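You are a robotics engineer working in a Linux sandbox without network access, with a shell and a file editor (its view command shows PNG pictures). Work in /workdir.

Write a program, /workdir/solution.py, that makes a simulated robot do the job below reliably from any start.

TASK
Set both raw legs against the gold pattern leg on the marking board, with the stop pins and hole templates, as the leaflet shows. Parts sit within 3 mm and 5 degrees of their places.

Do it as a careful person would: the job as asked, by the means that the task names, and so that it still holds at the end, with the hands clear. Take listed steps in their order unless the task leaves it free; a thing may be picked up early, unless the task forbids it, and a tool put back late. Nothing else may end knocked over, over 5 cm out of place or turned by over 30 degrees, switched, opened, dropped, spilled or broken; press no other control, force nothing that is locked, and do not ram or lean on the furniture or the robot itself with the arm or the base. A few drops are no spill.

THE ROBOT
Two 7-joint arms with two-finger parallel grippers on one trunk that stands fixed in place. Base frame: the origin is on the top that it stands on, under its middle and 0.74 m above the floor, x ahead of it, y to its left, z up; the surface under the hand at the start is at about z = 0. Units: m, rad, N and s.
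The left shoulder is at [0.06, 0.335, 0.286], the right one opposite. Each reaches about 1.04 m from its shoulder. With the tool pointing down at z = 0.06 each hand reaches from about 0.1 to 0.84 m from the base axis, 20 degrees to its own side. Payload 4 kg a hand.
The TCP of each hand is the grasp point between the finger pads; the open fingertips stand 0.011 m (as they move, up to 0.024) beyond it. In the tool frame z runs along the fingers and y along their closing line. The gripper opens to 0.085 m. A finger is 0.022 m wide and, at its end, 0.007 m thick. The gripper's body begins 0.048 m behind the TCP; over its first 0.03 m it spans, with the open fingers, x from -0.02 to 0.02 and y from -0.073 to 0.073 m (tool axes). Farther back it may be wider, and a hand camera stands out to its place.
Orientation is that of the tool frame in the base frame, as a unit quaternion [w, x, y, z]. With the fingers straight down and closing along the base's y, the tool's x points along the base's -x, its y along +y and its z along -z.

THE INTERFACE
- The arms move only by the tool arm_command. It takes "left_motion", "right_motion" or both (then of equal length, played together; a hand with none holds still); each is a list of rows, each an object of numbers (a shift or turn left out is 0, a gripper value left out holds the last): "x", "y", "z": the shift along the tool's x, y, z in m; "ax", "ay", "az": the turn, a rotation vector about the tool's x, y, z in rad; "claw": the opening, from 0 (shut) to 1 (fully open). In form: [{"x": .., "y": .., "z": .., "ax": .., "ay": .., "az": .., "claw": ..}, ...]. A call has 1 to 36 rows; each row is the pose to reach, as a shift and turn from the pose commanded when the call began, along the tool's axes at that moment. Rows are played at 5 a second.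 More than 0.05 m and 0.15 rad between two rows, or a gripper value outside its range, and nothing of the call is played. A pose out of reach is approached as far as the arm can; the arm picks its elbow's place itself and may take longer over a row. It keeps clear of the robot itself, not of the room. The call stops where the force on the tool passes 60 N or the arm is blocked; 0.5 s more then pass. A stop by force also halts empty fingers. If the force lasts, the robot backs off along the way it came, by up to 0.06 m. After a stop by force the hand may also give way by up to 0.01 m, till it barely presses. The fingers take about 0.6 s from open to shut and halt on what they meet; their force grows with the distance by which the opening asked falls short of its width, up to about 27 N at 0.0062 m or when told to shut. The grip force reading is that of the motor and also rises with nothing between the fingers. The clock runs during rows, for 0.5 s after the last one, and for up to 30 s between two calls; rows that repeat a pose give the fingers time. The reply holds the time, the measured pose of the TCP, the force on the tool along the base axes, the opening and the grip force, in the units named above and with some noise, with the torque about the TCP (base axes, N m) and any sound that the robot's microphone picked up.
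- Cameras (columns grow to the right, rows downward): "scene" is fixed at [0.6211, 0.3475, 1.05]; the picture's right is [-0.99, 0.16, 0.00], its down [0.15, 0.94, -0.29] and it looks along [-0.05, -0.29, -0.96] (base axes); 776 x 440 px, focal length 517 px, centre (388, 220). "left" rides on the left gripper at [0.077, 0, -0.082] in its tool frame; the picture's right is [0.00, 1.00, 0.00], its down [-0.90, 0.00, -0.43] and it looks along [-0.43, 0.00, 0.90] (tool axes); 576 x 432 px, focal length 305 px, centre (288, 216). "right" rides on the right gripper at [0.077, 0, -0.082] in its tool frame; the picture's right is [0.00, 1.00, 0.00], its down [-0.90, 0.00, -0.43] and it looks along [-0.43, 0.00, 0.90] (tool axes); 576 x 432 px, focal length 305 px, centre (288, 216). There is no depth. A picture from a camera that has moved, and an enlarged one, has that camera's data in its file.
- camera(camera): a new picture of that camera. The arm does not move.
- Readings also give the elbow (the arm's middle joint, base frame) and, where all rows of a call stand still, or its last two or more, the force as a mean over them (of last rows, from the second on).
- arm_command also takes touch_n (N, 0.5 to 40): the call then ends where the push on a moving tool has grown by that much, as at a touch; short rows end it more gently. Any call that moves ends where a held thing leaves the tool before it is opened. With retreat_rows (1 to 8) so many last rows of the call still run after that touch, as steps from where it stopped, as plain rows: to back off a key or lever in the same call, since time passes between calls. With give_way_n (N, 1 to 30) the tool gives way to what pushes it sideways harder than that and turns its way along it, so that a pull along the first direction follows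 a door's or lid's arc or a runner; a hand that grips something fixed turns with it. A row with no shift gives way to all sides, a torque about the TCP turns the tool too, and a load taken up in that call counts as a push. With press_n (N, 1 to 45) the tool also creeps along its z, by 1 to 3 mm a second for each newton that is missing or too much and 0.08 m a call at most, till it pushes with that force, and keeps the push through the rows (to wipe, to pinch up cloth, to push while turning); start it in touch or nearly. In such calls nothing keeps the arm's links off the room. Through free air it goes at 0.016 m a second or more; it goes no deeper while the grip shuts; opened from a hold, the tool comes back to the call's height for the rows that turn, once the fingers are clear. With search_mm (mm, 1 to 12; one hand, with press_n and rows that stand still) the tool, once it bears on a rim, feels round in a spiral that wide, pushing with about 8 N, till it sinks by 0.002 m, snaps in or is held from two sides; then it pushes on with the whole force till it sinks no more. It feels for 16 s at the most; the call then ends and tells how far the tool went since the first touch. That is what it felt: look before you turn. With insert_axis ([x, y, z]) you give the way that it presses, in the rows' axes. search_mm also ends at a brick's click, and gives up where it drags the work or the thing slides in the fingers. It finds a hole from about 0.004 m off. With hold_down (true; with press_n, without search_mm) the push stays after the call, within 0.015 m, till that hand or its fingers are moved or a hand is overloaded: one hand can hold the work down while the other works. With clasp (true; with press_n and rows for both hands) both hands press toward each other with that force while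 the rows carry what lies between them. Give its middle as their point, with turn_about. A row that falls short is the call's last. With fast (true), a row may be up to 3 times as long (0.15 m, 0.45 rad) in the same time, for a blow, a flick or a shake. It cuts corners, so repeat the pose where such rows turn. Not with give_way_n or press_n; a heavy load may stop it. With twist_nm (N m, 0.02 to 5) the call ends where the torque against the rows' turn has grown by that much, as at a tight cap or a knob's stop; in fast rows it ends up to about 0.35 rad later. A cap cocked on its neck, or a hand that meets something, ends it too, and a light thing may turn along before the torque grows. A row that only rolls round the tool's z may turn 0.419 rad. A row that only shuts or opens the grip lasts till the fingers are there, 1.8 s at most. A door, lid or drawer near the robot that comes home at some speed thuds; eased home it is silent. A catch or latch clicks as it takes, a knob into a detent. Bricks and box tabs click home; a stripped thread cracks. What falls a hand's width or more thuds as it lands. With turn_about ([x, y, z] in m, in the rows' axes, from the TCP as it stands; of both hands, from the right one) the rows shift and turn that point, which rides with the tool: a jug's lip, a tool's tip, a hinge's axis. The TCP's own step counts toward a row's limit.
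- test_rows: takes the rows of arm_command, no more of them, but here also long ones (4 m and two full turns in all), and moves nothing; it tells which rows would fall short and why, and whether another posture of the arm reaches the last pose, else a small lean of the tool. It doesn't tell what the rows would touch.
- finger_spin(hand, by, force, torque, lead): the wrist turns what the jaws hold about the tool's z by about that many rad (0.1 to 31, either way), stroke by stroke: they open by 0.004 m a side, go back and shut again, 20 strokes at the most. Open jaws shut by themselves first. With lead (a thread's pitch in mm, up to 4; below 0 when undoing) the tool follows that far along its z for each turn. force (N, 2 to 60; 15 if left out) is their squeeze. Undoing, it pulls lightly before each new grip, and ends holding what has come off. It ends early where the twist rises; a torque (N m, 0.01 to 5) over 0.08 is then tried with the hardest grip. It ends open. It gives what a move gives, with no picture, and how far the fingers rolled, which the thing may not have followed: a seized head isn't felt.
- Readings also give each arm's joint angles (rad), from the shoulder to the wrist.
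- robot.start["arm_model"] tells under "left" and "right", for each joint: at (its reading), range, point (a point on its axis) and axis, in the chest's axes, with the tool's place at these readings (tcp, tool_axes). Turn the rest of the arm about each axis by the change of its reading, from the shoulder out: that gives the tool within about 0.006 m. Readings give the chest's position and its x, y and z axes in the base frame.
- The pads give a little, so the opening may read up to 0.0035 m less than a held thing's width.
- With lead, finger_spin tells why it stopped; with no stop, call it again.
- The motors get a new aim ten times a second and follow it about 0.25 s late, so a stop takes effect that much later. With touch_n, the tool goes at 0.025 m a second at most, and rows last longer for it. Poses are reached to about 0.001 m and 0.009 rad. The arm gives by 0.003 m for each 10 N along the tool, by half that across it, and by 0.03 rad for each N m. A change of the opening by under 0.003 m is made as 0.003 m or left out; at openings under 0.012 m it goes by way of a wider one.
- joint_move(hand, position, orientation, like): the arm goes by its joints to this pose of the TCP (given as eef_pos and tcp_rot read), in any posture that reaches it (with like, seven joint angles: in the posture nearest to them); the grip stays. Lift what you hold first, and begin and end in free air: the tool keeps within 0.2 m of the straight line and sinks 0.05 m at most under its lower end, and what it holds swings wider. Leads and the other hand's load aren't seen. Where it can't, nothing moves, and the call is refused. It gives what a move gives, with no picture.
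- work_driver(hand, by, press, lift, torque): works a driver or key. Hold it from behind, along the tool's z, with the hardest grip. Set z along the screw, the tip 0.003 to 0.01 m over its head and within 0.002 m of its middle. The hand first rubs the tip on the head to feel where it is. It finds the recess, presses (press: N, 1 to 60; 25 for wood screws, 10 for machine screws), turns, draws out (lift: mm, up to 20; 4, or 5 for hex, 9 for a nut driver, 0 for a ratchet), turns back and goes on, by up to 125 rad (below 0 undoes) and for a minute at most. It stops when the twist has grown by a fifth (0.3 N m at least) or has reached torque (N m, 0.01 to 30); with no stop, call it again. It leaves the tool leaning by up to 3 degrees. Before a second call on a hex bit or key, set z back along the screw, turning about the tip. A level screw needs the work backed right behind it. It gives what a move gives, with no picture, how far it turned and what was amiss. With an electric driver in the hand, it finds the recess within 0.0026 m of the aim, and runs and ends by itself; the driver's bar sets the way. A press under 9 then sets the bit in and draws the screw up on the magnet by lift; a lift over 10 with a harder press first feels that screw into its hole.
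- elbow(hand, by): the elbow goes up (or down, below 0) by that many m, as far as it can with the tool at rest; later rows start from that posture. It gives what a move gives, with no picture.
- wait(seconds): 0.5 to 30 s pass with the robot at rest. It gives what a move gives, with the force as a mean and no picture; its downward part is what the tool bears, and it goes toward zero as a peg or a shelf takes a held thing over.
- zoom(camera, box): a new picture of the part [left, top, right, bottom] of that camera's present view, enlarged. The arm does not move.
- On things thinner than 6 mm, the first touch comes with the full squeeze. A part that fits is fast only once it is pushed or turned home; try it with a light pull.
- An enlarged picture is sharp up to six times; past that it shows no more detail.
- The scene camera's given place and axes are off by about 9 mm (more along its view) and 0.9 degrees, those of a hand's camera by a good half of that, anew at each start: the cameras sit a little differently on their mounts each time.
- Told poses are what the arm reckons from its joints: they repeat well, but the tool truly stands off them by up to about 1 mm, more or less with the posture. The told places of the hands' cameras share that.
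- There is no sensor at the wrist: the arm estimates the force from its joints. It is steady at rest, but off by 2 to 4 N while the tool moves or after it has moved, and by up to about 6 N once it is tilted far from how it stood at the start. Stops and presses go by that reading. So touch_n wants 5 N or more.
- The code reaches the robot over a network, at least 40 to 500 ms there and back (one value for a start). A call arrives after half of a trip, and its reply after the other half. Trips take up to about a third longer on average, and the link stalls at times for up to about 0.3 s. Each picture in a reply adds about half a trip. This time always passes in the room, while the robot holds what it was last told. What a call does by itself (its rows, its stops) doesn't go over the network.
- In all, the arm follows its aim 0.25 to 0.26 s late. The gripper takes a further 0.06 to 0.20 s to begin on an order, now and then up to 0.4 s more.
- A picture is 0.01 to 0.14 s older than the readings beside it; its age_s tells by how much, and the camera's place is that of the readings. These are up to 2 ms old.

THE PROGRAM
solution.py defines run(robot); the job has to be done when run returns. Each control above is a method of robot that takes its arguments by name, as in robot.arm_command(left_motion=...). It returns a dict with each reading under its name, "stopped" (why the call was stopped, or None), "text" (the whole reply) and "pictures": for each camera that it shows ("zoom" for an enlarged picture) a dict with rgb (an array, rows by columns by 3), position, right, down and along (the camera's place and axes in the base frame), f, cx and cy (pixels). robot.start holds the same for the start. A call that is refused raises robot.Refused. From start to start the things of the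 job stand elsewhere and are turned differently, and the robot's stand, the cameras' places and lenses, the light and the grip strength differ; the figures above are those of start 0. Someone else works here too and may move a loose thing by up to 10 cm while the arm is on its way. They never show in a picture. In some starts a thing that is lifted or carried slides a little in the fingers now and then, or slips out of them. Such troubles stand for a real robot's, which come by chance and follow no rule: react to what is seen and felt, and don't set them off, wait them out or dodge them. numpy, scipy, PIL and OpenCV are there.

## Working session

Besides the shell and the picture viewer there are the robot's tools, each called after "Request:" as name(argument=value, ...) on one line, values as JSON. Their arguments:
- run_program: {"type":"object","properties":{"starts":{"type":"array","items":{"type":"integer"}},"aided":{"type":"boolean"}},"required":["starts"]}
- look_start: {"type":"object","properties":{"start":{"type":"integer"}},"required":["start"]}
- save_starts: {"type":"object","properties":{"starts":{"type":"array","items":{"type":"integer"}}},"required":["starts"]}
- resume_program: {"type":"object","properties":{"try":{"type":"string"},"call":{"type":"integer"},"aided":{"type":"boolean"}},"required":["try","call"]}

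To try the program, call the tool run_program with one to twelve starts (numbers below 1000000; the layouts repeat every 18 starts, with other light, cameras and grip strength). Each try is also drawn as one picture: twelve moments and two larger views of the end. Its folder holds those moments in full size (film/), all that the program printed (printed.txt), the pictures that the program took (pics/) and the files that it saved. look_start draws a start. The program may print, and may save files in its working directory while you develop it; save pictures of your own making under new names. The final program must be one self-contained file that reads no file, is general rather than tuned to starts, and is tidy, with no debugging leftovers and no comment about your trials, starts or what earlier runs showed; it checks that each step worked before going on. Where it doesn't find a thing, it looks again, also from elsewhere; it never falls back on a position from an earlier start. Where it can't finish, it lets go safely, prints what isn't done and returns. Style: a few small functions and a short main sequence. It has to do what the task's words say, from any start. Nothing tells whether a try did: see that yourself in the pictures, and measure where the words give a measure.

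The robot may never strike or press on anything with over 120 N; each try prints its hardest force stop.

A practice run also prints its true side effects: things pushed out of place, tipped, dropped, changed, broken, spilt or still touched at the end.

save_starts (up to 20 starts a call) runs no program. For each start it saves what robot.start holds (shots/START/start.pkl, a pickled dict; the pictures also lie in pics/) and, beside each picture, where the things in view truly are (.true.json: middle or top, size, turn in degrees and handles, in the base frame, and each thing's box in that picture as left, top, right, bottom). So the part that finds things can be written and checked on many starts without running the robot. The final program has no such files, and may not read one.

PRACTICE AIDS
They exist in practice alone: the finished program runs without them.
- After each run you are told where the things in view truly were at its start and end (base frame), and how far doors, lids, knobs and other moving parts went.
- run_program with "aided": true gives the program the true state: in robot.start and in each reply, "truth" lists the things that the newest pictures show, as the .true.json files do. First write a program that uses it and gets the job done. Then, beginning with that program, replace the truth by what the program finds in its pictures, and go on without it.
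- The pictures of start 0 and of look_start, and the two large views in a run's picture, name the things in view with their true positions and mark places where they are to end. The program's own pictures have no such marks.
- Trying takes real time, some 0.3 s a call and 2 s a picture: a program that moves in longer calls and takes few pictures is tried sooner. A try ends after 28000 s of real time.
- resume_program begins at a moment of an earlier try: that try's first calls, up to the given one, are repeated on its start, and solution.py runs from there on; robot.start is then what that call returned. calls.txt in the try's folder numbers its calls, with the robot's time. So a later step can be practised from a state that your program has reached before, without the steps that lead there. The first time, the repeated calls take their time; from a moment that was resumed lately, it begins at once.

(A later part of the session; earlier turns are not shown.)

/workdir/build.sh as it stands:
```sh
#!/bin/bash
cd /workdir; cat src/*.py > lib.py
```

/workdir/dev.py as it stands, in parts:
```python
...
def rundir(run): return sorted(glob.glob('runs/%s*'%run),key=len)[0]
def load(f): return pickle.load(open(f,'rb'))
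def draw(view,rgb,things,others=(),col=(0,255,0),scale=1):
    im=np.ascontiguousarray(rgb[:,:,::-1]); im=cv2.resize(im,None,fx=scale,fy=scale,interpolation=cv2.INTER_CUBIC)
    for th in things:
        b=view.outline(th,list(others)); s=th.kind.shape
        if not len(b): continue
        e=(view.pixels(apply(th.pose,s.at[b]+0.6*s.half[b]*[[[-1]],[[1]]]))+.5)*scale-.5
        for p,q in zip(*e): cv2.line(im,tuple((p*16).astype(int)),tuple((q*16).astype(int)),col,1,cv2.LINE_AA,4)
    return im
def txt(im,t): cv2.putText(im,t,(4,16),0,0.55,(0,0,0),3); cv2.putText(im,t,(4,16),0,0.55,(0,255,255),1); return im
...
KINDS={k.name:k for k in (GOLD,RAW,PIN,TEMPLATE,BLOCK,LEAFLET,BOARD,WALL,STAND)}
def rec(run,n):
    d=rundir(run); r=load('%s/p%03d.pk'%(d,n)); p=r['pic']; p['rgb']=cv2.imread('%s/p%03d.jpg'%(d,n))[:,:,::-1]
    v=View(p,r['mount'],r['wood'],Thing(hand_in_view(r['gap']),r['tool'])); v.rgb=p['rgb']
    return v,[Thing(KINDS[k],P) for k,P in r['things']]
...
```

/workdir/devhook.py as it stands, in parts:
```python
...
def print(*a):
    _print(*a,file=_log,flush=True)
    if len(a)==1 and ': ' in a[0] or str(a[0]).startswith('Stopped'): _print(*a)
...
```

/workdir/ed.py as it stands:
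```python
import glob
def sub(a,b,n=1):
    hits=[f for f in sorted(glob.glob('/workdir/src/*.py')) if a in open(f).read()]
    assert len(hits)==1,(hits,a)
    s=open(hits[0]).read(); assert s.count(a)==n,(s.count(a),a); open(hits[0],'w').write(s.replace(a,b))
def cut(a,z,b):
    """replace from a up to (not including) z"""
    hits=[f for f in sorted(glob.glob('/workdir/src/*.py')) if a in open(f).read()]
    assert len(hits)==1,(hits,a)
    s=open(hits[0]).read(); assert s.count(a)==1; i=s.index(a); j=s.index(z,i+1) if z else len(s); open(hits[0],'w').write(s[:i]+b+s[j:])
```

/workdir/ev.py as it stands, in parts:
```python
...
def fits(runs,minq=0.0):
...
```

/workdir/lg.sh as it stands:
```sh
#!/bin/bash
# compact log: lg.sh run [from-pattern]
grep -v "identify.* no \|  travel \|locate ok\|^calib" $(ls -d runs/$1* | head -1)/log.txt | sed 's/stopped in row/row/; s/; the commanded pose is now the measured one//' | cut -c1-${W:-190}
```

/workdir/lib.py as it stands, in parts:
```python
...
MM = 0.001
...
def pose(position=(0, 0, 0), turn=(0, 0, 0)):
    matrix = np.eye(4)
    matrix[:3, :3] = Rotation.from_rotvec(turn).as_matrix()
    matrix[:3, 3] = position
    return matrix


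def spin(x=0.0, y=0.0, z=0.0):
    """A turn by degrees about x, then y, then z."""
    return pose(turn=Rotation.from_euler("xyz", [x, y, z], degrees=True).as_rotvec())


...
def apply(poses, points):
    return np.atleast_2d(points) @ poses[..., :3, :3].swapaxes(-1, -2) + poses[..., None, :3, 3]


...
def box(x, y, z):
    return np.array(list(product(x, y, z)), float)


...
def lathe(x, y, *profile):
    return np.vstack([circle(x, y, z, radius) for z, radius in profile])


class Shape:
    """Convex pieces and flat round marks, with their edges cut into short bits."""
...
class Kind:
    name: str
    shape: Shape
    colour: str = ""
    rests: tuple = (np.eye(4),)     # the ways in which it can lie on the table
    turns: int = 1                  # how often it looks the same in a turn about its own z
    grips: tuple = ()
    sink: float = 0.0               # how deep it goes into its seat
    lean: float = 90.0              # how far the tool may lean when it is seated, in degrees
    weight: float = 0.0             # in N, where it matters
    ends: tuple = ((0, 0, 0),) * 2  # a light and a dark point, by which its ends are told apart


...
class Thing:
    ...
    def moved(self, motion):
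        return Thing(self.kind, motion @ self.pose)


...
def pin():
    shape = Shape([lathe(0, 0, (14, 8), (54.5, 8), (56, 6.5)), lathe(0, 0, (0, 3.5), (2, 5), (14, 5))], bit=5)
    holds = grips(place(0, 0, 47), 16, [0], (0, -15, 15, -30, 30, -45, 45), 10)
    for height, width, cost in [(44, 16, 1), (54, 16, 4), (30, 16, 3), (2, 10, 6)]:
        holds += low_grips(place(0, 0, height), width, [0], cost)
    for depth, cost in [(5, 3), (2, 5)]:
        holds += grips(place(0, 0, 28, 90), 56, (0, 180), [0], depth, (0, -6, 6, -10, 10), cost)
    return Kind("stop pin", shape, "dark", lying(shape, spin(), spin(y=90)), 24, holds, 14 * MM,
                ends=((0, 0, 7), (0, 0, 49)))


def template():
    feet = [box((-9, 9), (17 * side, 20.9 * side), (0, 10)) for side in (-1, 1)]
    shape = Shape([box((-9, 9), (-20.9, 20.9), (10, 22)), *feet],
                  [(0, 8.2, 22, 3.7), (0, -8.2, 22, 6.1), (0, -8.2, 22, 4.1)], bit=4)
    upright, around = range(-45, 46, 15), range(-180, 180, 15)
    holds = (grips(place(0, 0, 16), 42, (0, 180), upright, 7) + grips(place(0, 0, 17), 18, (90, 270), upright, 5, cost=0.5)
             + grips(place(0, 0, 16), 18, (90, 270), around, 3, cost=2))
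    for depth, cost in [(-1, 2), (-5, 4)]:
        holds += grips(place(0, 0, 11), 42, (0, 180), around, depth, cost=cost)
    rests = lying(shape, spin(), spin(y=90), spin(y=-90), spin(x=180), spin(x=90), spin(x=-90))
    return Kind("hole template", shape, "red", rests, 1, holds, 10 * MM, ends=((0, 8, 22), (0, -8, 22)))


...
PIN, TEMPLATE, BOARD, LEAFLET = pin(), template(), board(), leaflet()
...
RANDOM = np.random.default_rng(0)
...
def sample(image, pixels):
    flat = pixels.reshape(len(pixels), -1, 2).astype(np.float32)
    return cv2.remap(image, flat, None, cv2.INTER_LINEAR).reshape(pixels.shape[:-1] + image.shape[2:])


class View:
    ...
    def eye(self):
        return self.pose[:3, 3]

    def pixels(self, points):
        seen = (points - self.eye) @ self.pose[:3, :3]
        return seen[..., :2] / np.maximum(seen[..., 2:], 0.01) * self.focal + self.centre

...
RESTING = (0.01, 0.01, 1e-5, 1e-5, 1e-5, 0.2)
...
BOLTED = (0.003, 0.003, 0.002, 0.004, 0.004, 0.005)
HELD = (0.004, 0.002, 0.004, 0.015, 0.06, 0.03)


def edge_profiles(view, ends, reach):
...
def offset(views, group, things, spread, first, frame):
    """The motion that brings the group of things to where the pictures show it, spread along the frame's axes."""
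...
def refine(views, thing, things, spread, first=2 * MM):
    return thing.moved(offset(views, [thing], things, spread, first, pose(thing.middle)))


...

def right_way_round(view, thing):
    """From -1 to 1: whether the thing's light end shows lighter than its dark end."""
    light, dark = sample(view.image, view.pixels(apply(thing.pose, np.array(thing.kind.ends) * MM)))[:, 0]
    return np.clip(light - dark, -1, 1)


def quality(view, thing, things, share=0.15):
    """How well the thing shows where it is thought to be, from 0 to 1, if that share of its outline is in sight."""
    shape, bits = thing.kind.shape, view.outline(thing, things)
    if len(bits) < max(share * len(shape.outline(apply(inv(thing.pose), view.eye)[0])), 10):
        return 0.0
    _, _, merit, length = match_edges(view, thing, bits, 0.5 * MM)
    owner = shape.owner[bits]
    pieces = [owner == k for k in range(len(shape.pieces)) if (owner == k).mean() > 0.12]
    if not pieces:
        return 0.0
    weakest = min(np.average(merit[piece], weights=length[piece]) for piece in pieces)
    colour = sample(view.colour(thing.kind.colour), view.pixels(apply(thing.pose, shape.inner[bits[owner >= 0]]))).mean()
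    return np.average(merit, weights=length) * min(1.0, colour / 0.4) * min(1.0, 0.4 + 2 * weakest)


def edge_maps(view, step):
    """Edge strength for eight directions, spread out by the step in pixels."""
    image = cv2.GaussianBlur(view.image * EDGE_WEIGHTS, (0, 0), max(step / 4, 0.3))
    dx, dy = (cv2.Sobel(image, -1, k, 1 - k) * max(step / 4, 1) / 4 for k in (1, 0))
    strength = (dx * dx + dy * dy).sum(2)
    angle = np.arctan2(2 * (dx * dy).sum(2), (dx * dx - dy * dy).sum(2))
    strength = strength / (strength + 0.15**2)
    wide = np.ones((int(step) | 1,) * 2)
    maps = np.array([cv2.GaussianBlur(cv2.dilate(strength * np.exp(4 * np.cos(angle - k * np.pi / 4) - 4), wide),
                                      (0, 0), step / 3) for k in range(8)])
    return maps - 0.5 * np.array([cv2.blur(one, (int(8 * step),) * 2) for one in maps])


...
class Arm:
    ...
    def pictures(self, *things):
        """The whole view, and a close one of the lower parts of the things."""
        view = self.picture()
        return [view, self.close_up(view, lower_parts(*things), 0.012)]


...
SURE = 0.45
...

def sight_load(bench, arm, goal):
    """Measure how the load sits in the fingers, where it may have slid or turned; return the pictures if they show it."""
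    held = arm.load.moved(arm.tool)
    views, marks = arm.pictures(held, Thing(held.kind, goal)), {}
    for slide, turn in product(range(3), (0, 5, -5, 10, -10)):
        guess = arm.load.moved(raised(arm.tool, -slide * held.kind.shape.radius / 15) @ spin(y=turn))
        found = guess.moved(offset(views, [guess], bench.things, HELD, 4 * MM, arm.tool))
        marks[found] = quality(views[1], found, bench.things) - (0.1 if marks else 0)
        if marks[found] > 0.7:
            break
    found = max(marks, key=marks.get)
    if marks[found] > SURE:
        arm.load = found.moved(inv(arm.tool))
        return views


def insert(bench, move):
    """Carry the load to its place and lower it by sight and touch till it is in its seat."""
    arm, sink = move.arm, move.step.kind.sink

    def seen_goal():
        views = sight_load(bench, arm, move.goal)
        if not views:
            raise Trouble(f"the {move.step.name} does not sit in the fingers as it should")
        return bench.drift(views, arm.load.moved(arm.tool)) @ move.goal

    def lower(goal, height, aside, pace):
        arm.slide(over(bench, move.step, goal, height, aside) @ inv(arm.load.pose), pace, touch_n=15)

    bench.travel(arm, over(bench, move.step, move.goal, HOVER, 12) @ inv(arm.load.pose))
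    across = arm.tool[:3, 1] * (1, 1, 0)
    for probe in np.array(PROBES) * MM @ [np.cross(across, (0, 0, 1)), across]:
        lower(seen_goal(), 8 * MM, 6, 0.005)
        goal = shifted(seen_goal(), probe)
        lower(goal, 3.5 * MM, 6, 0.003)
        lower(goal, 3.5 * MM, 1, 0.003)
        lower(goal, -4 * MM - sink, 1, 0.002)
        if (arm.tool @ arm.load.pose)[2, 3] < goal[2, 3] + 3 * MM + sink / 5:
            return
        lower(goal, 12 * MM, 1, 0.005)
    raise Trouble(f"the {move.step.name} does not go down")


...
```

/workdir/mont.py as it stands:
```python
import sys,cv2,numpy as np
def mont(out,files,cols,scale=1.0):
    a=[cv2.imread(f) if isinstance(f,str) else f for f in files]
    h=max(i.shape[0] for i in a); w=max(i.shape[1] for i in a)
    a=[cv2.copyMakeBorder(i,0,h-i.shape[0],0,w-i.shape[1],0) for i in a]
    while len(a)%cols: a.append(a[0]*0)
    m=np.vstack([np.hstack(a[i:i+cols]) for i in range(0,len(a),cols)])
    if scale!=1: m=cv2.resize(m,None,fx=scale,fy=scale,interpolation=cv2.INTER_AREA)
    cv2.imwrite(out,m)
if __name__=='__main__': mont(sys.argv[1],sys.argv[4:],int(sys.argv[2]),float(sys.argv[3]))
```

View /workdir/v/a.png

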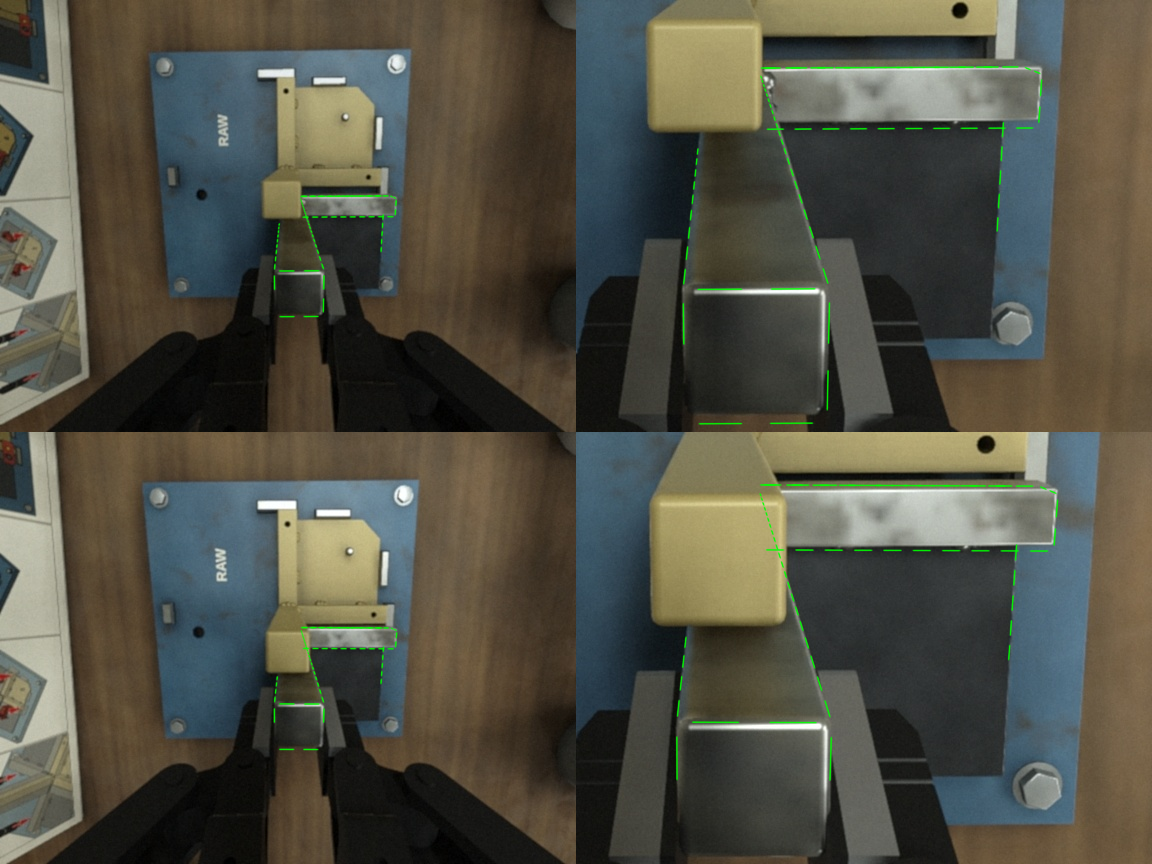

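```bash
cd /workdir && cat > ev6.py <<'E'
# held-load fits vs truth
from dev import *
import re,sys
def truth(r,th):
    T=r['truth']; T=T.get('things',[]) if isinstance(T,dict) else T
    c=[t for t in T or [] if t['name']==th.kind.name and 'centre' in t]
    return min(c,key=lambda t:norm(t['centre']-th.middle)) if c else None
def cases():
    for d in sorted(glob.glob('runs/02[67]*')):
        for l in open(d+'/log.txt'):
            m=re.match(r'\s+sight load.*?deg p(\d+):',l)
            if m: yield d[5:],int(m.group(1))-1
def bf(views,thing,things,spread,frame,starts,first,pen):
    out=[]
    for start in starts*spread:
        guess = thing.moved(frame @ pose(start[:3], start[3:]) @ inv(frame))
        found = guess.moved(offset(views, [guess], things, spread, first, frame))
        out.append((found,quality(views[0],found,things),quality(views[1],found,things),norm(found.skin - thing.skin, axis=1).mean()))
    return out
if __name__=='__main__':
    k=int(sys.argv[1]); res=[]
    S=np.vstack([np.zeros(6),np.random.default_rng(1).normal(0,1,(23,6))])
    for run,n in list(cases())[k::2]:
        r=load('%s/p%03d.pk'%(rundir(run),n)); 
        if not r['load']: continue
        v0,th=rec(run,n); v1,_=rec(run,n+1)
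        kn,P=r['load'][0]; held=Thing(KINDS[kn],P); t=truth(r,held)
        if not t: continue
        out=bf([v0,v1],held,th,np.array(HELD),r['tool'],S,4*MM,0)
        res.append((run,n,kn,t,[(f.pose,a,b,c) for f,a,b,c in out]))
    pickle.dump(res,open('ev6_%d.pk'%k,'wb'))
E
export OMP_NUM_THREADS=1; time (python3 ev6.py 0 & python3 ev6.py 1; wait)
cat > ev6b.py <<'E'
from dev import *
res=load('ev6_0.pk')+load('ev6_1.pk')
rules={'first':lambda o:0,
 'close':lambda o:np.argmax([b for _,a,b,c in o]),
 'close-5':lambda o:np.argmax([b-5*c for _,a,b,c in o]),
 'close-10':lambda o:np.argmax([b-10*c for _,a,b,c in o]),
 'close-20':lambda o:np.argmax([b-20*c for _,a,b,c in o]),
 'both-10':lambda o:np.argmax([(a+b)/2-10*c for _,a,b,c in o]),
 'close-10 n12':lambda o:np.argmax([b-10*c for _,a,b,c in o[:12]])}
for kn in ('gold pattern leg','raw leg','stop pin','hole template'):
    R=[r for r in res if r[2]==kn and r[3]['tilt']<20]; print(kn,len(R))
    for name,rule in rules.items():
        E=[];Q=[]
        for run,n,_,t,o in R:
            P,a,b,c=o[rule(o)]; th=Thing(KINDS[kn],P); e=(th.middle-t['centre'])*1000
            E.append([norm(e[:2]),abs(e[2]),abs(np.degrees(np.arccos(min(1,P[2,2])))-t['tilt'])]); Q.append(b)
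        E=np.array(E); print('   %-14s'%name,'mean',E.mean(0).round(2),'p95',np.percentile(E,95,axis=0).round(1),'max',E.max(0).round(1),'q',np.percentile(Q,[0,5,50]).round(2))
E
python3 ev6b.py
```

```text
gold pattern leg 30
   first          mean [1.61 0.84 0.67] p95 [2.8 2.4 2.1] max [3.4 3.3 2.3] q [0.24 0.49 0.87]
   close          mean [1.63 0.51 0.35] p95 [2.6 0.9 0.6] max [2.7 1.5 0.7] q [0.82 0.83 0.88]
   close-5        mean [1.57 0.51 0.34] p95 [2.6 0.9 0.5] max [2.7 1.7 0.7] q [0.82 0.83 0.88]
   close-10       mean [1.49 0.53 0.33] p95 [2.2 1.  0.6] max [2.7 1.7 0.8] q [0.82 0.83 0.88]
   close-20       mean [1.42 0.5  0.37] p95 [2.1 1.  0.8] max [2.7 1.8 0.8] q [0.82 0.83 0.88]
   both-10        mean [1.43 0.55 0.37] p95 [2.1 1.3 0.8] max [2.7 1.8 0.9] q [0.82 0.83 0.88]
   close-10 n12   mean [1.53 0.5  0.35] p95 [2.3 1.  0.7] max [2.7 1.8 0.8] q [0.82 0.83 0.88]
raw leg 64
   first          mean [1.79 1.34 0.61] p95 [3.2 2.4 1.1] max [ 3.5 14.8  5.4] q [0.45 0.6  0.81]
   close          mean [1.75 0.98 0.48] p95 [3.2 1.8 1.1] max [4.7 3.  1.5] q [0.65 0.68 0.84]
   close-5        mean [1.63 0.97 0.46] p95 [2.8 1.8 0.9] max [3.4 3.  1.4] q [0.65 0.68 0.83]
   close-10       mean [1.62 0.96 0.46] p95 [2.8 1.8 0.9] max [3.4 3.  1.4] q [0.65 0.68 0.83]
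   close-20       mean [1.59 0.89 0.55] p95 [2.8 1.7 1. ] max [3.4 3.  5.7] q [0.65 0.68 0.83]
   both-10        mean [1.66 1.02 0.41] p95 [3.  1.9 0.8] max [3.9 3.  1. ] q [0.6  0.64 0.83]
   close-10 n12   mean [1.76 0.95 0.48] p95 [3.1 1.8 1. ] max [3.4 3.  1.1] q [0.6  0.65 0.84]
stop pin 62
   first          mean [1.21 0.82 0.75] p95 [2.2 2.6 2.8] max [2.7 3.8 3.3] q [0.58 0.6  0.67]
   close          mean [1.41 1.08 1.18] p95 [2.8 3.  3.8] max [3.2 3.7 4.4] q [0.61 0.63 0.69]
   close-5        mean [1.38 0.98 1.12] p95 [2.8 2.9 2.8] max [3.2 3.7 4.4] q [0.61 0.63 0.69]
   close-10       mean [1.3  0.83 1.03] p95 [2.4 2.3 2.7] max [2.8 3.7 4.4] q [0.61 0.63 0.69]
   close-20       mean [1.19 0.7  0.88] p95 [2.2 2.3 2.7] max [2.5 3.7 4.4] q [0.61 0.63 0.68]
   both-10        mean [1.42 1.06 1.38] p95 [2.6 3.1 4.2] max [2.9 3.9 4.4] q [0.6  0.63 0.68]
   close-10 n12   mean [1.37 0.87 1.15] p95 [2.4 2.3 3.8] max [2.8 3.7 4.9] q [0.61 0.63 0.68]
hole template 142
   first          mean [1.83 1.31 0.87] p95 [3.  2.3 1.9] max [3.6 5.8 3.3] q [0.24 0.8  0.86]
   close          mean [1.73 1.09 0.85] p95 [2.8 2.  1.9] max [4.6 3.  7.6] q [0.8  0.81 0.87]
   close-5        mean [1.73 1.08 0.82] p95 [2.9 2.  1.9] max [3.6 3.  5.1] q [0.8  0.81 0.87]
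   close-10       mean [1.73 1.09 0.84] p95 [3.  2.  1.9] max [3.6 3.  5.1] q [0.8  0.81 0.87]
   close-20       mean [1.7  1.05 0.82] p95 [2.9 2.1 1.9] max [3.6 3.  4.8] q [0.77 0.81 0.87]
   both-10        mean [1.74 1.07 0.84] p95 [3.  2.1 1.9] max [5.1 3.  7.8] q [0.79 0.81 0.87]
   close-10 n12   mean [1.77 1.18 0.81] p95 [2.9 2.1 1.9] max [3.6 3.  5.1] q [0.8  0.81 0.87]
real	1m57.222s
user	3m51.102s
sys	0m0.370s
```

```bash
cd /workdir && cat > t9.py <<'E'
from dev import *
import lib
def tmpl(r,z0,z1,y):
    feet = [box((-9, 9), (17 * side, 20.9 * side), (0, 10)) for side in (-1, 1)]
    return Kind('t',Shape([box((-9, 9), (-20.9, 20.9), (10, 22)), *feet, lathe(0,y,(z0,1),(z1,r),(10,r))],[(0, 8.2, 22, 3.7), (0, -8.2, 22, 6.1), (0, -8.2, 22, 4.1)], bit=4),'red')
K=tmpl(2.2,3,5,8.2); ims=[]
F=load(rundir('027_start32')+'/fits.pk')
for n in (443,420,388,404):
    v,th=rec('027_start32',n); P=max([f for f in F if f[0]==n],key=lambda f:f[3])[2]
    if n!=388: P=P@spin(z=180)
    T=Thing(K,P); im=draw(v,v.rgb,[T],[],scale=3); c=(v.pixels(T.middle)*3).astype(int); w=400 if n==443 else 250
    x=np.clip(c[0]-w,0,im.shape[1]-2*w); y=np.clip(c[1]-w,0,im.shape[0]-2*w)
    ims.append(cv2.resize(im[y:y+2*w,x:x+2*w],(500,500)))
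mont('v/a.png',ims,2)
E
OMP_NUM_THREADS=1 python3 t9.py
```

```text
(no output)
```

View /workdir/v/a.png

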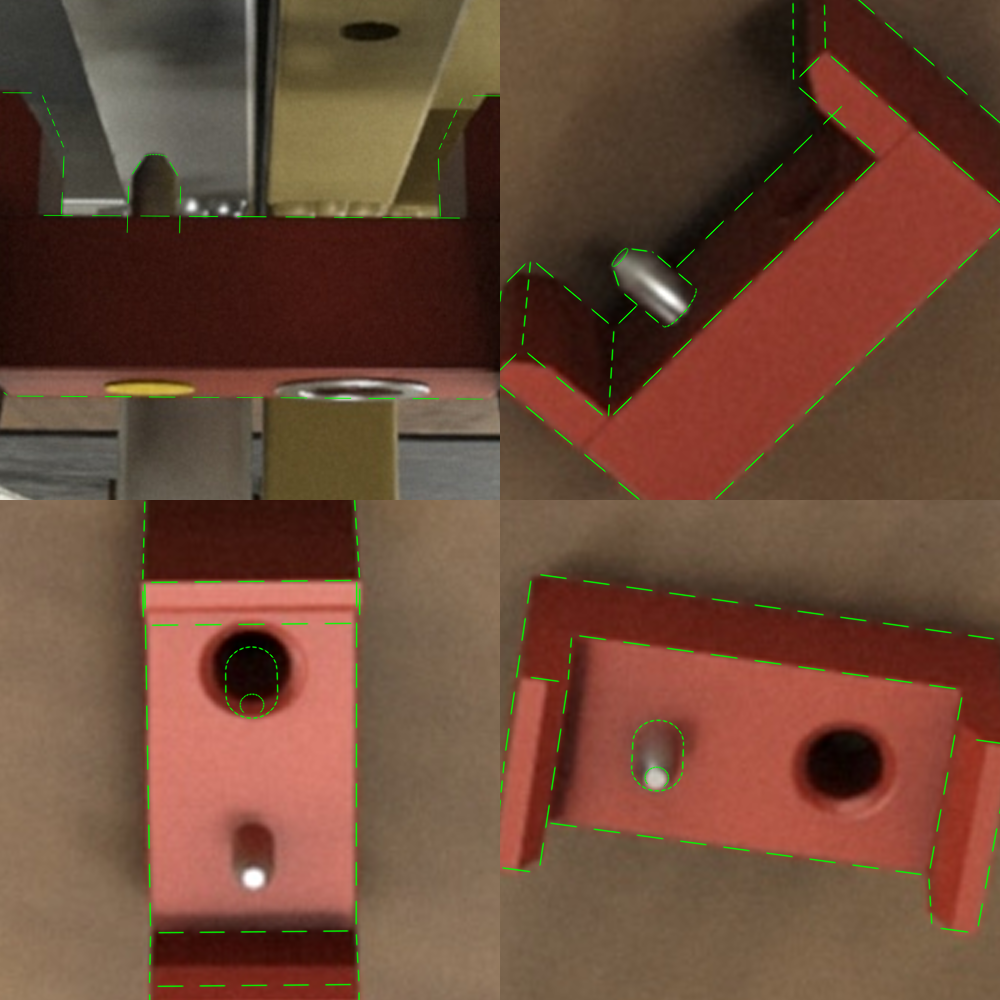

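```bash
cd /workdir && cat > e.py <<'E'
from ed import *
sub('''    ends: tuple = ((0, 0, 0),) * 2  # a light and a dark point, by which its ends are told apart
''','''    ends: tuple = ()                # pairs of a light and a dark point, by which its ends are told apart
''')
sub('''ends=((0, 0, 7), (0, 0, 49)))''','''ends=[((0, 0, 7), (0, 0, 49))])''')
sub('''    shape = Shape([box((-9, 9), (-20.9, 20.9), (10, 22)), *feet],
''','''    shape = Shape([box((-9, 9), (-20.9, 20.9), (10, 22)), *feet, lathe(0, 8.2, (3, 1), (5, 2), (10, 2))],
''')
sub('''    return Kind("hole template", shape, "red", rests, 1, holds, 10 * MM, ends=((0, 8, 22), (0, -8, 22)))''',
'''    dot_and_bush, peg_and_hole = ((0, 8, 22), (0, -8, 22)), ((0, 8, 4), (0, -8, 10))
    return Kind("hole template", shape, "red", rests, 1, holds, 10 * MM, ends=[dot_and_bush, peg_and_hole])''')
cut('def right_way_round(view, thing):','def quality(','''def right_way_round(view, thing):
    """From -1 to 1: whether the thing's light end shows lighter than its dark end, on the side that faces the eye."""
    if not thing.kind.ends:
        return 0.0
    ends = np.array(thing.kind.ends[0 if apply(inv(thing.pose), view.eye)[0, 2] > 0.06 else -1]) * MM
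    light, dark = sample(view.image, view.pixels(apply(thing.pose, ends)))[:, 0]
    return np.clip(light - dark, -1, 1)


''')
sub('''def edge_maps(view, step):''','''def best_fit(views, thing, things, spread, frame, share=0.15):
    """Of fits from many starts around the thing's pose, the one that suits the last view best; and how well."""
    marks = {}
    for start in STARTS * spread:
        guess = thing.moved(frame @ pose(start[:3], start[3:]) @ inv(frame))
        found = guess.moved(offset(views, [guess], things, spread, 4 * MM, frame))
        marks[found] = quality(views[-1], found, things, share)
    found = max(marks, key=lambda found: marks[found] - 12 * norm(found.skin - thing.skin, axis=1).mean())
    return found, marks[found]


def edge_maps(view, step):''')
sub('''HELD = (0.004, 0.002, 0.004, 0.015, 0.06, 0.03)
''','''HELD = (0.004, 0.002, 0.004, 0.015, 0.06, 0.03)
STARTS = np.vstack([np.zeros(6), RANDOM.normal(size=(23, 6))])
''')
cut('def sight_load(bench, arm, goal):','def insert(','''def sight_load(bench, arm, goal):
    """Measure how the load sits in the fingers, where it may have slid or turned; return the pictures if they show it."""
    held = arm.load.moved(arm.tool)
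    views = arm.pictures(held, Thing(held.kind, goal))
    held, mark = best_fit(views, held, bench.things, HELD, arm.tool)
    if mark > SURE:
        arm.load = held.moved(inv(arm.tool))
        return views


''')
E
python3 e.py; ./build.sh; cat > ev7.py <<'E'
# end-to-end cue for templates: margin of the best against its twin
from dev import *
import re,sys
ims=[];M=[]
for d in sorted(glob.glob('runs/02[1-7]*')):
    run=d[5:]
    if not glob.glob(d+'/log.txt'): continue
    F=None
    for l in open(d+'/log.txt'):
        m=re.match(r'\s+identify hole template .*? p(\d+)/(\d+) OK.*tilt (\S+?)(\[| )',l)
        if not m: continue
        try: F=F or load(d+'/fits.pk')
        except: break
        n=int(m.group(2)); v,th=rec(run,n); P=max([f for f in F if f[0]==n and f[1]=='hole template'],key=lambda f:f[3])[2]
        out=[]
        for T in (Thing(TEMPLATE,P),Thing(TEMPLATE,P@spin(z=180))):
            T=refine([v],T,th,RESTING); out.append((quality(v,T,th,0.5),right_way_round(v,T),T))
        out.sort(key=lambda o:-o[0]-0.15*o[1]); (q,w,T),(q2,w2,_)=out
        tilt=round(float(m.group(3))); M.append((tilt,q-q2,0.15*(w-w2)))
        if tilt>20:
            im=draw(v,v.rgb,[T],[]); c=v.pixels(T.middle).astype(int); x=np.clip(c[0]-110,0,576-220); y=np.clip(c[1]-110,0,432-220)
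            ims.append(txt(im[y:y+220,x:x+220].copy(),'%s %d %.2f %.2f'%(run[9:],n,q-q2,0.15*(w-w2))))
M=np.array(M); U=M[M[:,0]<20]; print(len(U),np.percentile(U[:,1:],[0,5,50],axis=0).round(2))
mont('v/a.png',ims,6)
E
OMP_NUM_THREADS=1 python3 ev7.py
```

```text
96 [[ 0.06 -0.15]
 [ 0.1   0.3 ]
 [ 0.15  0.3 ]]
```

View /workdir/v/a.png

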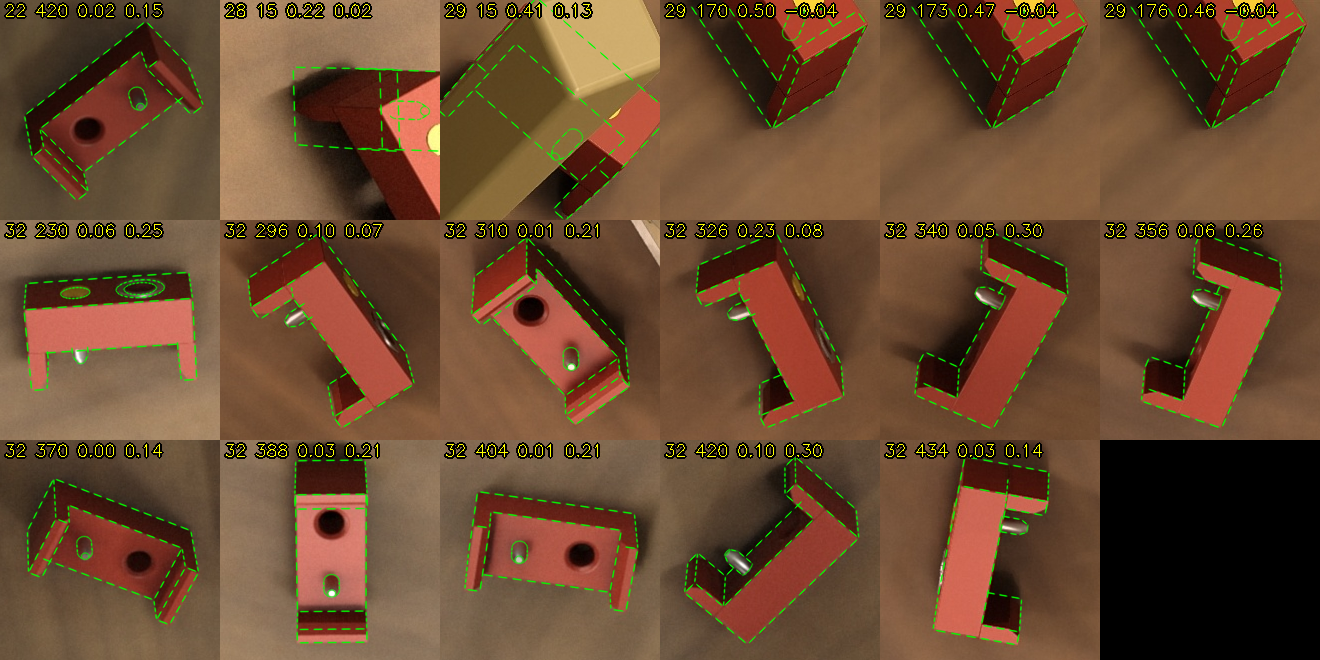

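```bash
cd /workdir && W=210 ./lg.sh 027_start29 | grep -v "SWING\|^SEAT.*YES\|^      #\|sight load\|lifted" | cut -c1-190 | head -60; cat > idstat.py <<'E'
import glob,re,collections,numpy as np
D=collections.defaultdict(list)
for d in sorted(glob.glob('runs/02[1-9]*')+glob.glob('runs/0[3-9]*')):
    try: L=open(d+'/log.txt')
    except: continue
    for l in L:
        m=re.match(r'\s+identify (.*?) \[.*? p(\d+)/(\d+) OK.*tilt (\S+?)\[(TRUE|FALSE) err (\[.*?\]) y(\S+) t(\d+)\] \[(\S+)',l)
        if m:
            ok=m.group(5)=='TRUE' and abs(float(m.group(4))-float(m.group(8)))<20
            D[m.group(1),ok].append((float(m.group(9).strip(']')),d[5:],m.group(3)))
for k in sorted(D):
    v=sorted(D[k]); print(k,len(v),[x[0] for x in v[:14]] if k[1] else v[::-1][:10])
E
python3 idstat.py
```

```text
    REFUSED it found no way there; nothing moved
      SHORT #1 [0.019 0.   ] j [0.719, 0.995, 0.07, 0.093, -0.068, 2.053, 2.429] model [-0.72  1.01  0.    0.    0.    2.13  2.42] time: 1.4 left_eef_pos: [0.5355, -0.0859, 0.3506] left_tcp_
    identify marking board [ 303. -238.   13.] p1/2 OK marking board [ 299.3 -239.5   18.9] yaw -0.2 tilt 0.5 [0.8  0.79 0.55 0.54]
    identify leaflet [ 583. -231.   15.] p11/12 OK leaflet [ 547.8 -134.8  132.5] yaw -0.2 tilt 0.0[TRUE err [-0. -4. -0.] y-91 t0] [0.8  0.74 0.2  0.19]
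    identify gold pattern leg [ 420. -446.   15.] p11/13 OK gold pattern leg [ 413.7 -450.8   88.9] yaw 141.2 tilt 0.0[TRUE err [-0. -2. -0.] y141 t0] [0.77 0.77 0.77 0.77]
    identify pin block [ 234. -465.   11.] p11/14 OK pin block [ 230.1 -481.1   11. ] yaw -90.2 tilt 0.0 [0.71 0.71 0.71 0.71]
    identify hole template [ 415. -568.   11.] p11/15 OK hole template [ 432.  -571.1    9. ] yaw -179.3 tilt 90.0[TRUE err [-2. -4. -2.] y81 t0] [0.6  0.27 0.26 0.13]
    identify stop pin [ 268. -457.   15.] p11/16 OK stop pin [ 291.3 -438.1   28. ] yaw 19.2 tilt 0.0[TRUE err [ 0. -1.  0.] y93 t0] [0.67 0.67 0.67 0.67]
    identify stop pin [ 137. -367.   15.] p18/23 OK stop pin [ 117.  -376.3    8. ] yaw 34.5 tilt 90.0[FALSE err [-27. -14. -20.] y101 t0] [0.48 0.48 0.   0.  ]
    identify hole template [  60. -484.   11.] p24/25 OK hole template [  53.4 -488.6   11. ] yaw 114.0 tilt 0.0[TRUE err [ 0. -2. -0.] y114 t0] [0.89 0.89 0.89 0.71]
    identify raw leg [292. -34.  15.] p26/27 OK raw leg [291.1 -79.4  47.8] yaw -6.1 tilt 90.0[FALSE err [ -4. -44. -41.] y-95 t0] [0.48 0.48 0.37 0.37]
    identify raw leg [320. 236.  15.] p26/28 OK raw leg [303.7 244.8  88.9] yaw 94.1 tilt 0.0[TRUE err [ 1. -3. -0.] y94 t0] [0.74 0.74 0.53 0.38]
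    locate LOST stop pin [ 117.  -376.3    8. ] yaw 34.5 tilt 90.0 [0. 0. 0.] mm [-0.  0. -0.] deg p37:0.14 [FALSE err [-27. -14. -20.] y101 t0]
    locate LOST stop pin [ 117.  -376.3    8. ] yaw 34.5 tilt 90.0 [0. 0. 0.] mm [-0.  0. -0.] deg p38:0.06 [FALSE err [-27. -14. -20.] y101 t0]
    identify stop pin [ 122. -365.   15.] p37/41 OK stop pin [ 143.5 -365.3   28. ] yaw 177.6 tilt 0.0[TRUE err [-1. -3.  0.] y101 t0] [0.64 0.64 0.64 0.64]
CHOOSE gold pattern leg direct right gold pattern leg [ 414.1 -451.    88.9] yaw 141.7 tilt 0.0 cost 4.2 tilt 15/15 w16 cpu 0.1
CHOOSE left raw leg direct left raw leg [303.7 244.8  88.9] yaw 94.1 tilt 0.0 cost 6.5 tilt 15/15 w16 cpu 0.2
CHOOSE far raw leg detour to raw leg [323.7 111.2  88.9] yaw -10.4 tilt 0.0 left raw leg [291.1 -79.4  47.8] yaw -6.1 tilt 90.0 cost 52.5 tilt 0/90 w16 cpu 1.0
  !! take the fingers missed the raw leg p66:0.54 p67:0.53
Trying again: the fingers missed the raw leg
    identify raw leg [287. -30.  15.] p71/72 OK raw leg [293.9 -34.7  88.9] yaw -95.0 tilt 0.0[TRUE err [-1.  0. -0.] y-95 t0] [0.75 0.75 0.75 0.71]
CHOOSE far raw leg direct right raw leg [293.1 -35.5  88.9] yaw -94.8 tilt 0.0 cost 5.5 tilt 15/15 w16 cpu 0.4
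CHOOSE left stop pin direct left stop pin [ 291.6 -437.1   28. ] yaw 18.1 tilt 0.0 cost 4.5 tilt 30/30 w16 cpu 0.7
      SHORT #330 [0.007 0.001] j [0.721, 0.801, -0.14, 1.724, -0.787, 0.613, 1.936] model [-0.81  0.81  0.    1.73 -0.93  0.67  2.05] time: 588.3 left_eef_pos: [0.3108, -0.1586, 0.0612] left
      SHORT #332 [0.008 0.   ] j [0.695, 0.759, -0.131, 1.73, -0.759, 0.658, 1.923] model [-0.78  0.74  0.    1.73 -0.86  0.72  1.98] time: 592.0 left_eef_pos: [0.3193, -0.1453, 0.0793] left
    locate LOST hole template [ 436.5 -571.2    9. ] yaw -82.8 tilt 90.0 [0. 0. 0.] mm [0. 0. 0.] deg p95:0.41 [TRUE err [ 3. -4. -2.] y81 t0]
    locate LOST hole template [ 436.5 -571.2    9. ] yaw -82.8 tilt 90.0 [0. 0. 0.] mm [0. 0. 0.] deg p96:0.39 [TRUE err [ 3. -4. -2.] y81 t0]
    identify hole template [ 425. -564.   11.] p95/97 OK hole template [ 432.7 -565.2   11. ] yaw 80.8 tilt 0.0[TRUE err [-1.  2. -0.] y81 t0] [0.83 0.83 0.83 0.82]
CHOOSE far stop pin direct left stop pin [ 142.9 -361.3   28. ] yaw 177.7 tilt 0.0 cost 5.2 tilt 30/30 w16 cpu 0.5
  !! take the fingers did not get to the stop pin p100:0.67 p101:0.65
Trying again: the fingers did not get to the stop pin
      SHORT #354 [0.015 0.011] j [1.227, 1.471, 0.456, 0.033, -0.953, 1.806, -1.274] model [-1.21  1.47  0.    0.   -0.5   1.84 -1.29] time: 623.8 left_eef_pos: [0.1574, -0.3587, 0.0758] lef
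      SHORT #355 [0.035 0.012] j [1.223, 1.454, 0.476, 0.042, -0.972, 1.815, -1.271] model [-1.2   1.44  0.    0.   -0.5   1.88 -1.29] time: 625.3 left_eef_pos: [0.1624, -0.3572, 0.0849] lef
    identify stop pin [ 138. -351.   15.] p107/112 OK stop pin [ 143.7 -363.5   28. ] yaw -172.3 tilt 0.0[TRUE err [-0. -2.  0.] y101 t0] [0.65 0.65 0.65 0.65]
CHOOSE far stop pin direct left stop pin [ 144.  -363.8   28. ] yaw -172.3 tilt 0.0 cost 5.8 tilt 30/30 w16 cpu 0.6
      SHORT #431 [0.006 0.009] j [0.737, 1.145, -0.169, 0.845, -0.38, 1.316, 1.909] model [-0.8   1.14  0.    0.86 -0.53  1.33  1.97] time: 760.8 left_eef_pos: [0.3888, -0.2259, 0.0712] left
  !! choose no hole template can be brought to its place 
Trying again: no hole template can be brought to its place
    identify hole template [ 438. -568.   11.] p125/126 OK hole template [ 433.1 -565.4   11. ] yaw 80.8 tilt 0.0[TRUE err [-1.  2. -0.] y81 t0] [0.81 0.81 0.81 0.78]
    identify hole template [  60. -487.   11.] p127/128 OK hole template [  54.9 -488.9   11. ] yaw 114.6 tilt 0.0[TRUE err [ 2. -2. -0.] y114 t0] [0.87 0.87 0.87 0.87]
  !! choose no hole template can be brought to its place 
Trying again: no hole template can be brought to its place
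    identify hole template [  60. -487.   11.] p130/131 OK hole template [  54.8 -489.2   11. ] yaw 114.3 tilt 0.0[TRUE err [ 2. -2.  0.] y114 t0] [0.87 0.87 0.86 0.86]
    identify hole template [ 437. -570.   11.] p133/134 OK hole template [ 434.6 -568.8   11. ] yaw 81.1 tilt 0.0[TRUE err [ 1. -2. -0.] y81 t0] [0.9  0.9  0.9  0.89]
  !! choose no hole template can be brought to its place 
Trying again: no hole template can be brought to its place
    identify hole template [  60. -487.   11.] p135/136 OK hole template [  54.2 -490.1   11. ] yaw 114.6 tilt 0.0[TRUE err [ 1. -3.  0.] y114 t0] [0.9 0.9 0.9 0.9]
    identify hole template [ 440. -570.   11.] p140/141 OK hole template [ 434.6 -568.9   11. ] yaw 81.0 tilt 0.0[TRUE err [ 1. -2. -0.] y81 t0] [0.89 0.89 0.89 0.84]
  !! choose no hole template can be brought to its place 
Trying again: no hole template can be brought to its place
    identify hole template [  60. -487.   11.] p142/143 OK hole template [  54.2 -490.3   11. ] yaw 114.5 tilt 0.0[TRUE err [ 1. -3. -0.] y114 t0] [0.9  0.9  0.9  0.89]
    identify hole template [ 423. -565.   11.] p145/146 OK hole template [ 434.8 -567.8   11. ] yaw 81.0 tilt 0.0[TRUE err [ 1. -1. -0.] y81 t0] [0.89 0.89 0.89 0.89]
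  !! choose no hole template can be brought to its place 
Trying again: no hole template can be brought to its place
    identify hole template [  60. -487.   11.] p147/148 OK hole template [  54.1 -490.5   11. ] yaw 114.5 tilt 0.0[TRUE err [ 1. -4.  0.] y114 t0] [0.89 0.89 0.89 0.89]
    identify hole template [ 440. -570.   11.] p152/153 OK hole template [ 434.4 -568.9   11. ] yaw 80.9 tilt 0.0[TRUE err [ 0. -2. -0.] y81 t0] [0.83 0.83 0.83 0.82]
  !! choose no hole template can be brought to its place 
Trying again: no hole template can be brought to its place
    identify hole template [  63. -484.   11.] p155/156 OK hole template [  54.5 -489.3   11. ] yaw 114.4 tilt 0.0[TRUE err [ 2. -2. -0.] y114 t0] [0.9  0.9  0.9  0.89]
    identify hole template [ 437. -570.   11.] p158/159 OK hole template [ 434.9 -569.    11. ] yaw 81.1 tilt 0.0[TRUE err [ 1. -2. -0.] y81 t0] [0.89 0.89 0.89 0.89]
('gold pattern leg', False) 12 [(0.66, '021_start0', '85'), (0.62, '021_start0', '125'), (0.6, '021_start0', '140'), (0.55, '021_start0', '78'), (0.55, '021_start0', '107'), (0.53, '021_start0', '149'), (0.51, '021_start0', '71'), (0.5, '021_start0', '92'), (0.5, '021_start0', '110'), (0.49, '021_start0', '156')]
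('gold pattern leg', True) 20 [0.49, 0.59, 0.64, 0.67, 0.68, 0.7, 0.72, 0.73, 0.74, 0.75, 0.75, 0.76, 0.77, 0.77]
('hole template', False) 6 [(0.67, '021_start12', '214'), (0.6, '027_start29', '15'), (0.5, '027_start29', '176'), (0.5, '027_start29', '173'), (0.5, '027_start29', '170'), (0.46, '027_start28', '15')]
('hole template', True) 107 [0.66, 0.75, 0.76, 0.77, 0.77, 0.78, 0.78, 0.8, 0.8, 0.8, 0.81, 0.81, 0.82, 0.83]
('leaflet', True) 18 [0.73, 0.75, 0.77, 0.78, 0.8, 0.8, 0.82, 0.82, 0.84, 0.84, 0.85, 0.87, 0.9, 0.91]
('pin block', True) 9 [0.64, 0.7, 0.74, 0.76, 0.77, 0.8, 0.8, 0.81, 0.82]
('raw leg', False) 3 [(0.61, '021_start0', '44'), (0.56, '026_start2', '40'), (0.48, '027_start29', '27')]
('raw leg', True) 52 [0.58, 0.63, 0.63, 0.64, 0.64, 0.66, 0.68, 0.68, 0.68, 0.69, 0.7, 0.7, 0.71, 0.71]
('stop pin', False) 8 [(0.66, '021_start15', '26'), (0.62, '026_start3', '24'), (0.54, '027_start35', '15'), (0.48, '027_start29', '23'), (0.47, '027_start34', '102'), (0.47, '027_start28', '50'), (0.46, '027_start32', '64'), (0.46, '021_start12', '15')]
('stop pin', True) 46 [0.47, 0.5, 0.56, 0.56, 0.59, 0.59, 0.59, 0.6, 0.6, 0.6, 0.61, 0.61, 0.61, 0.61]
```

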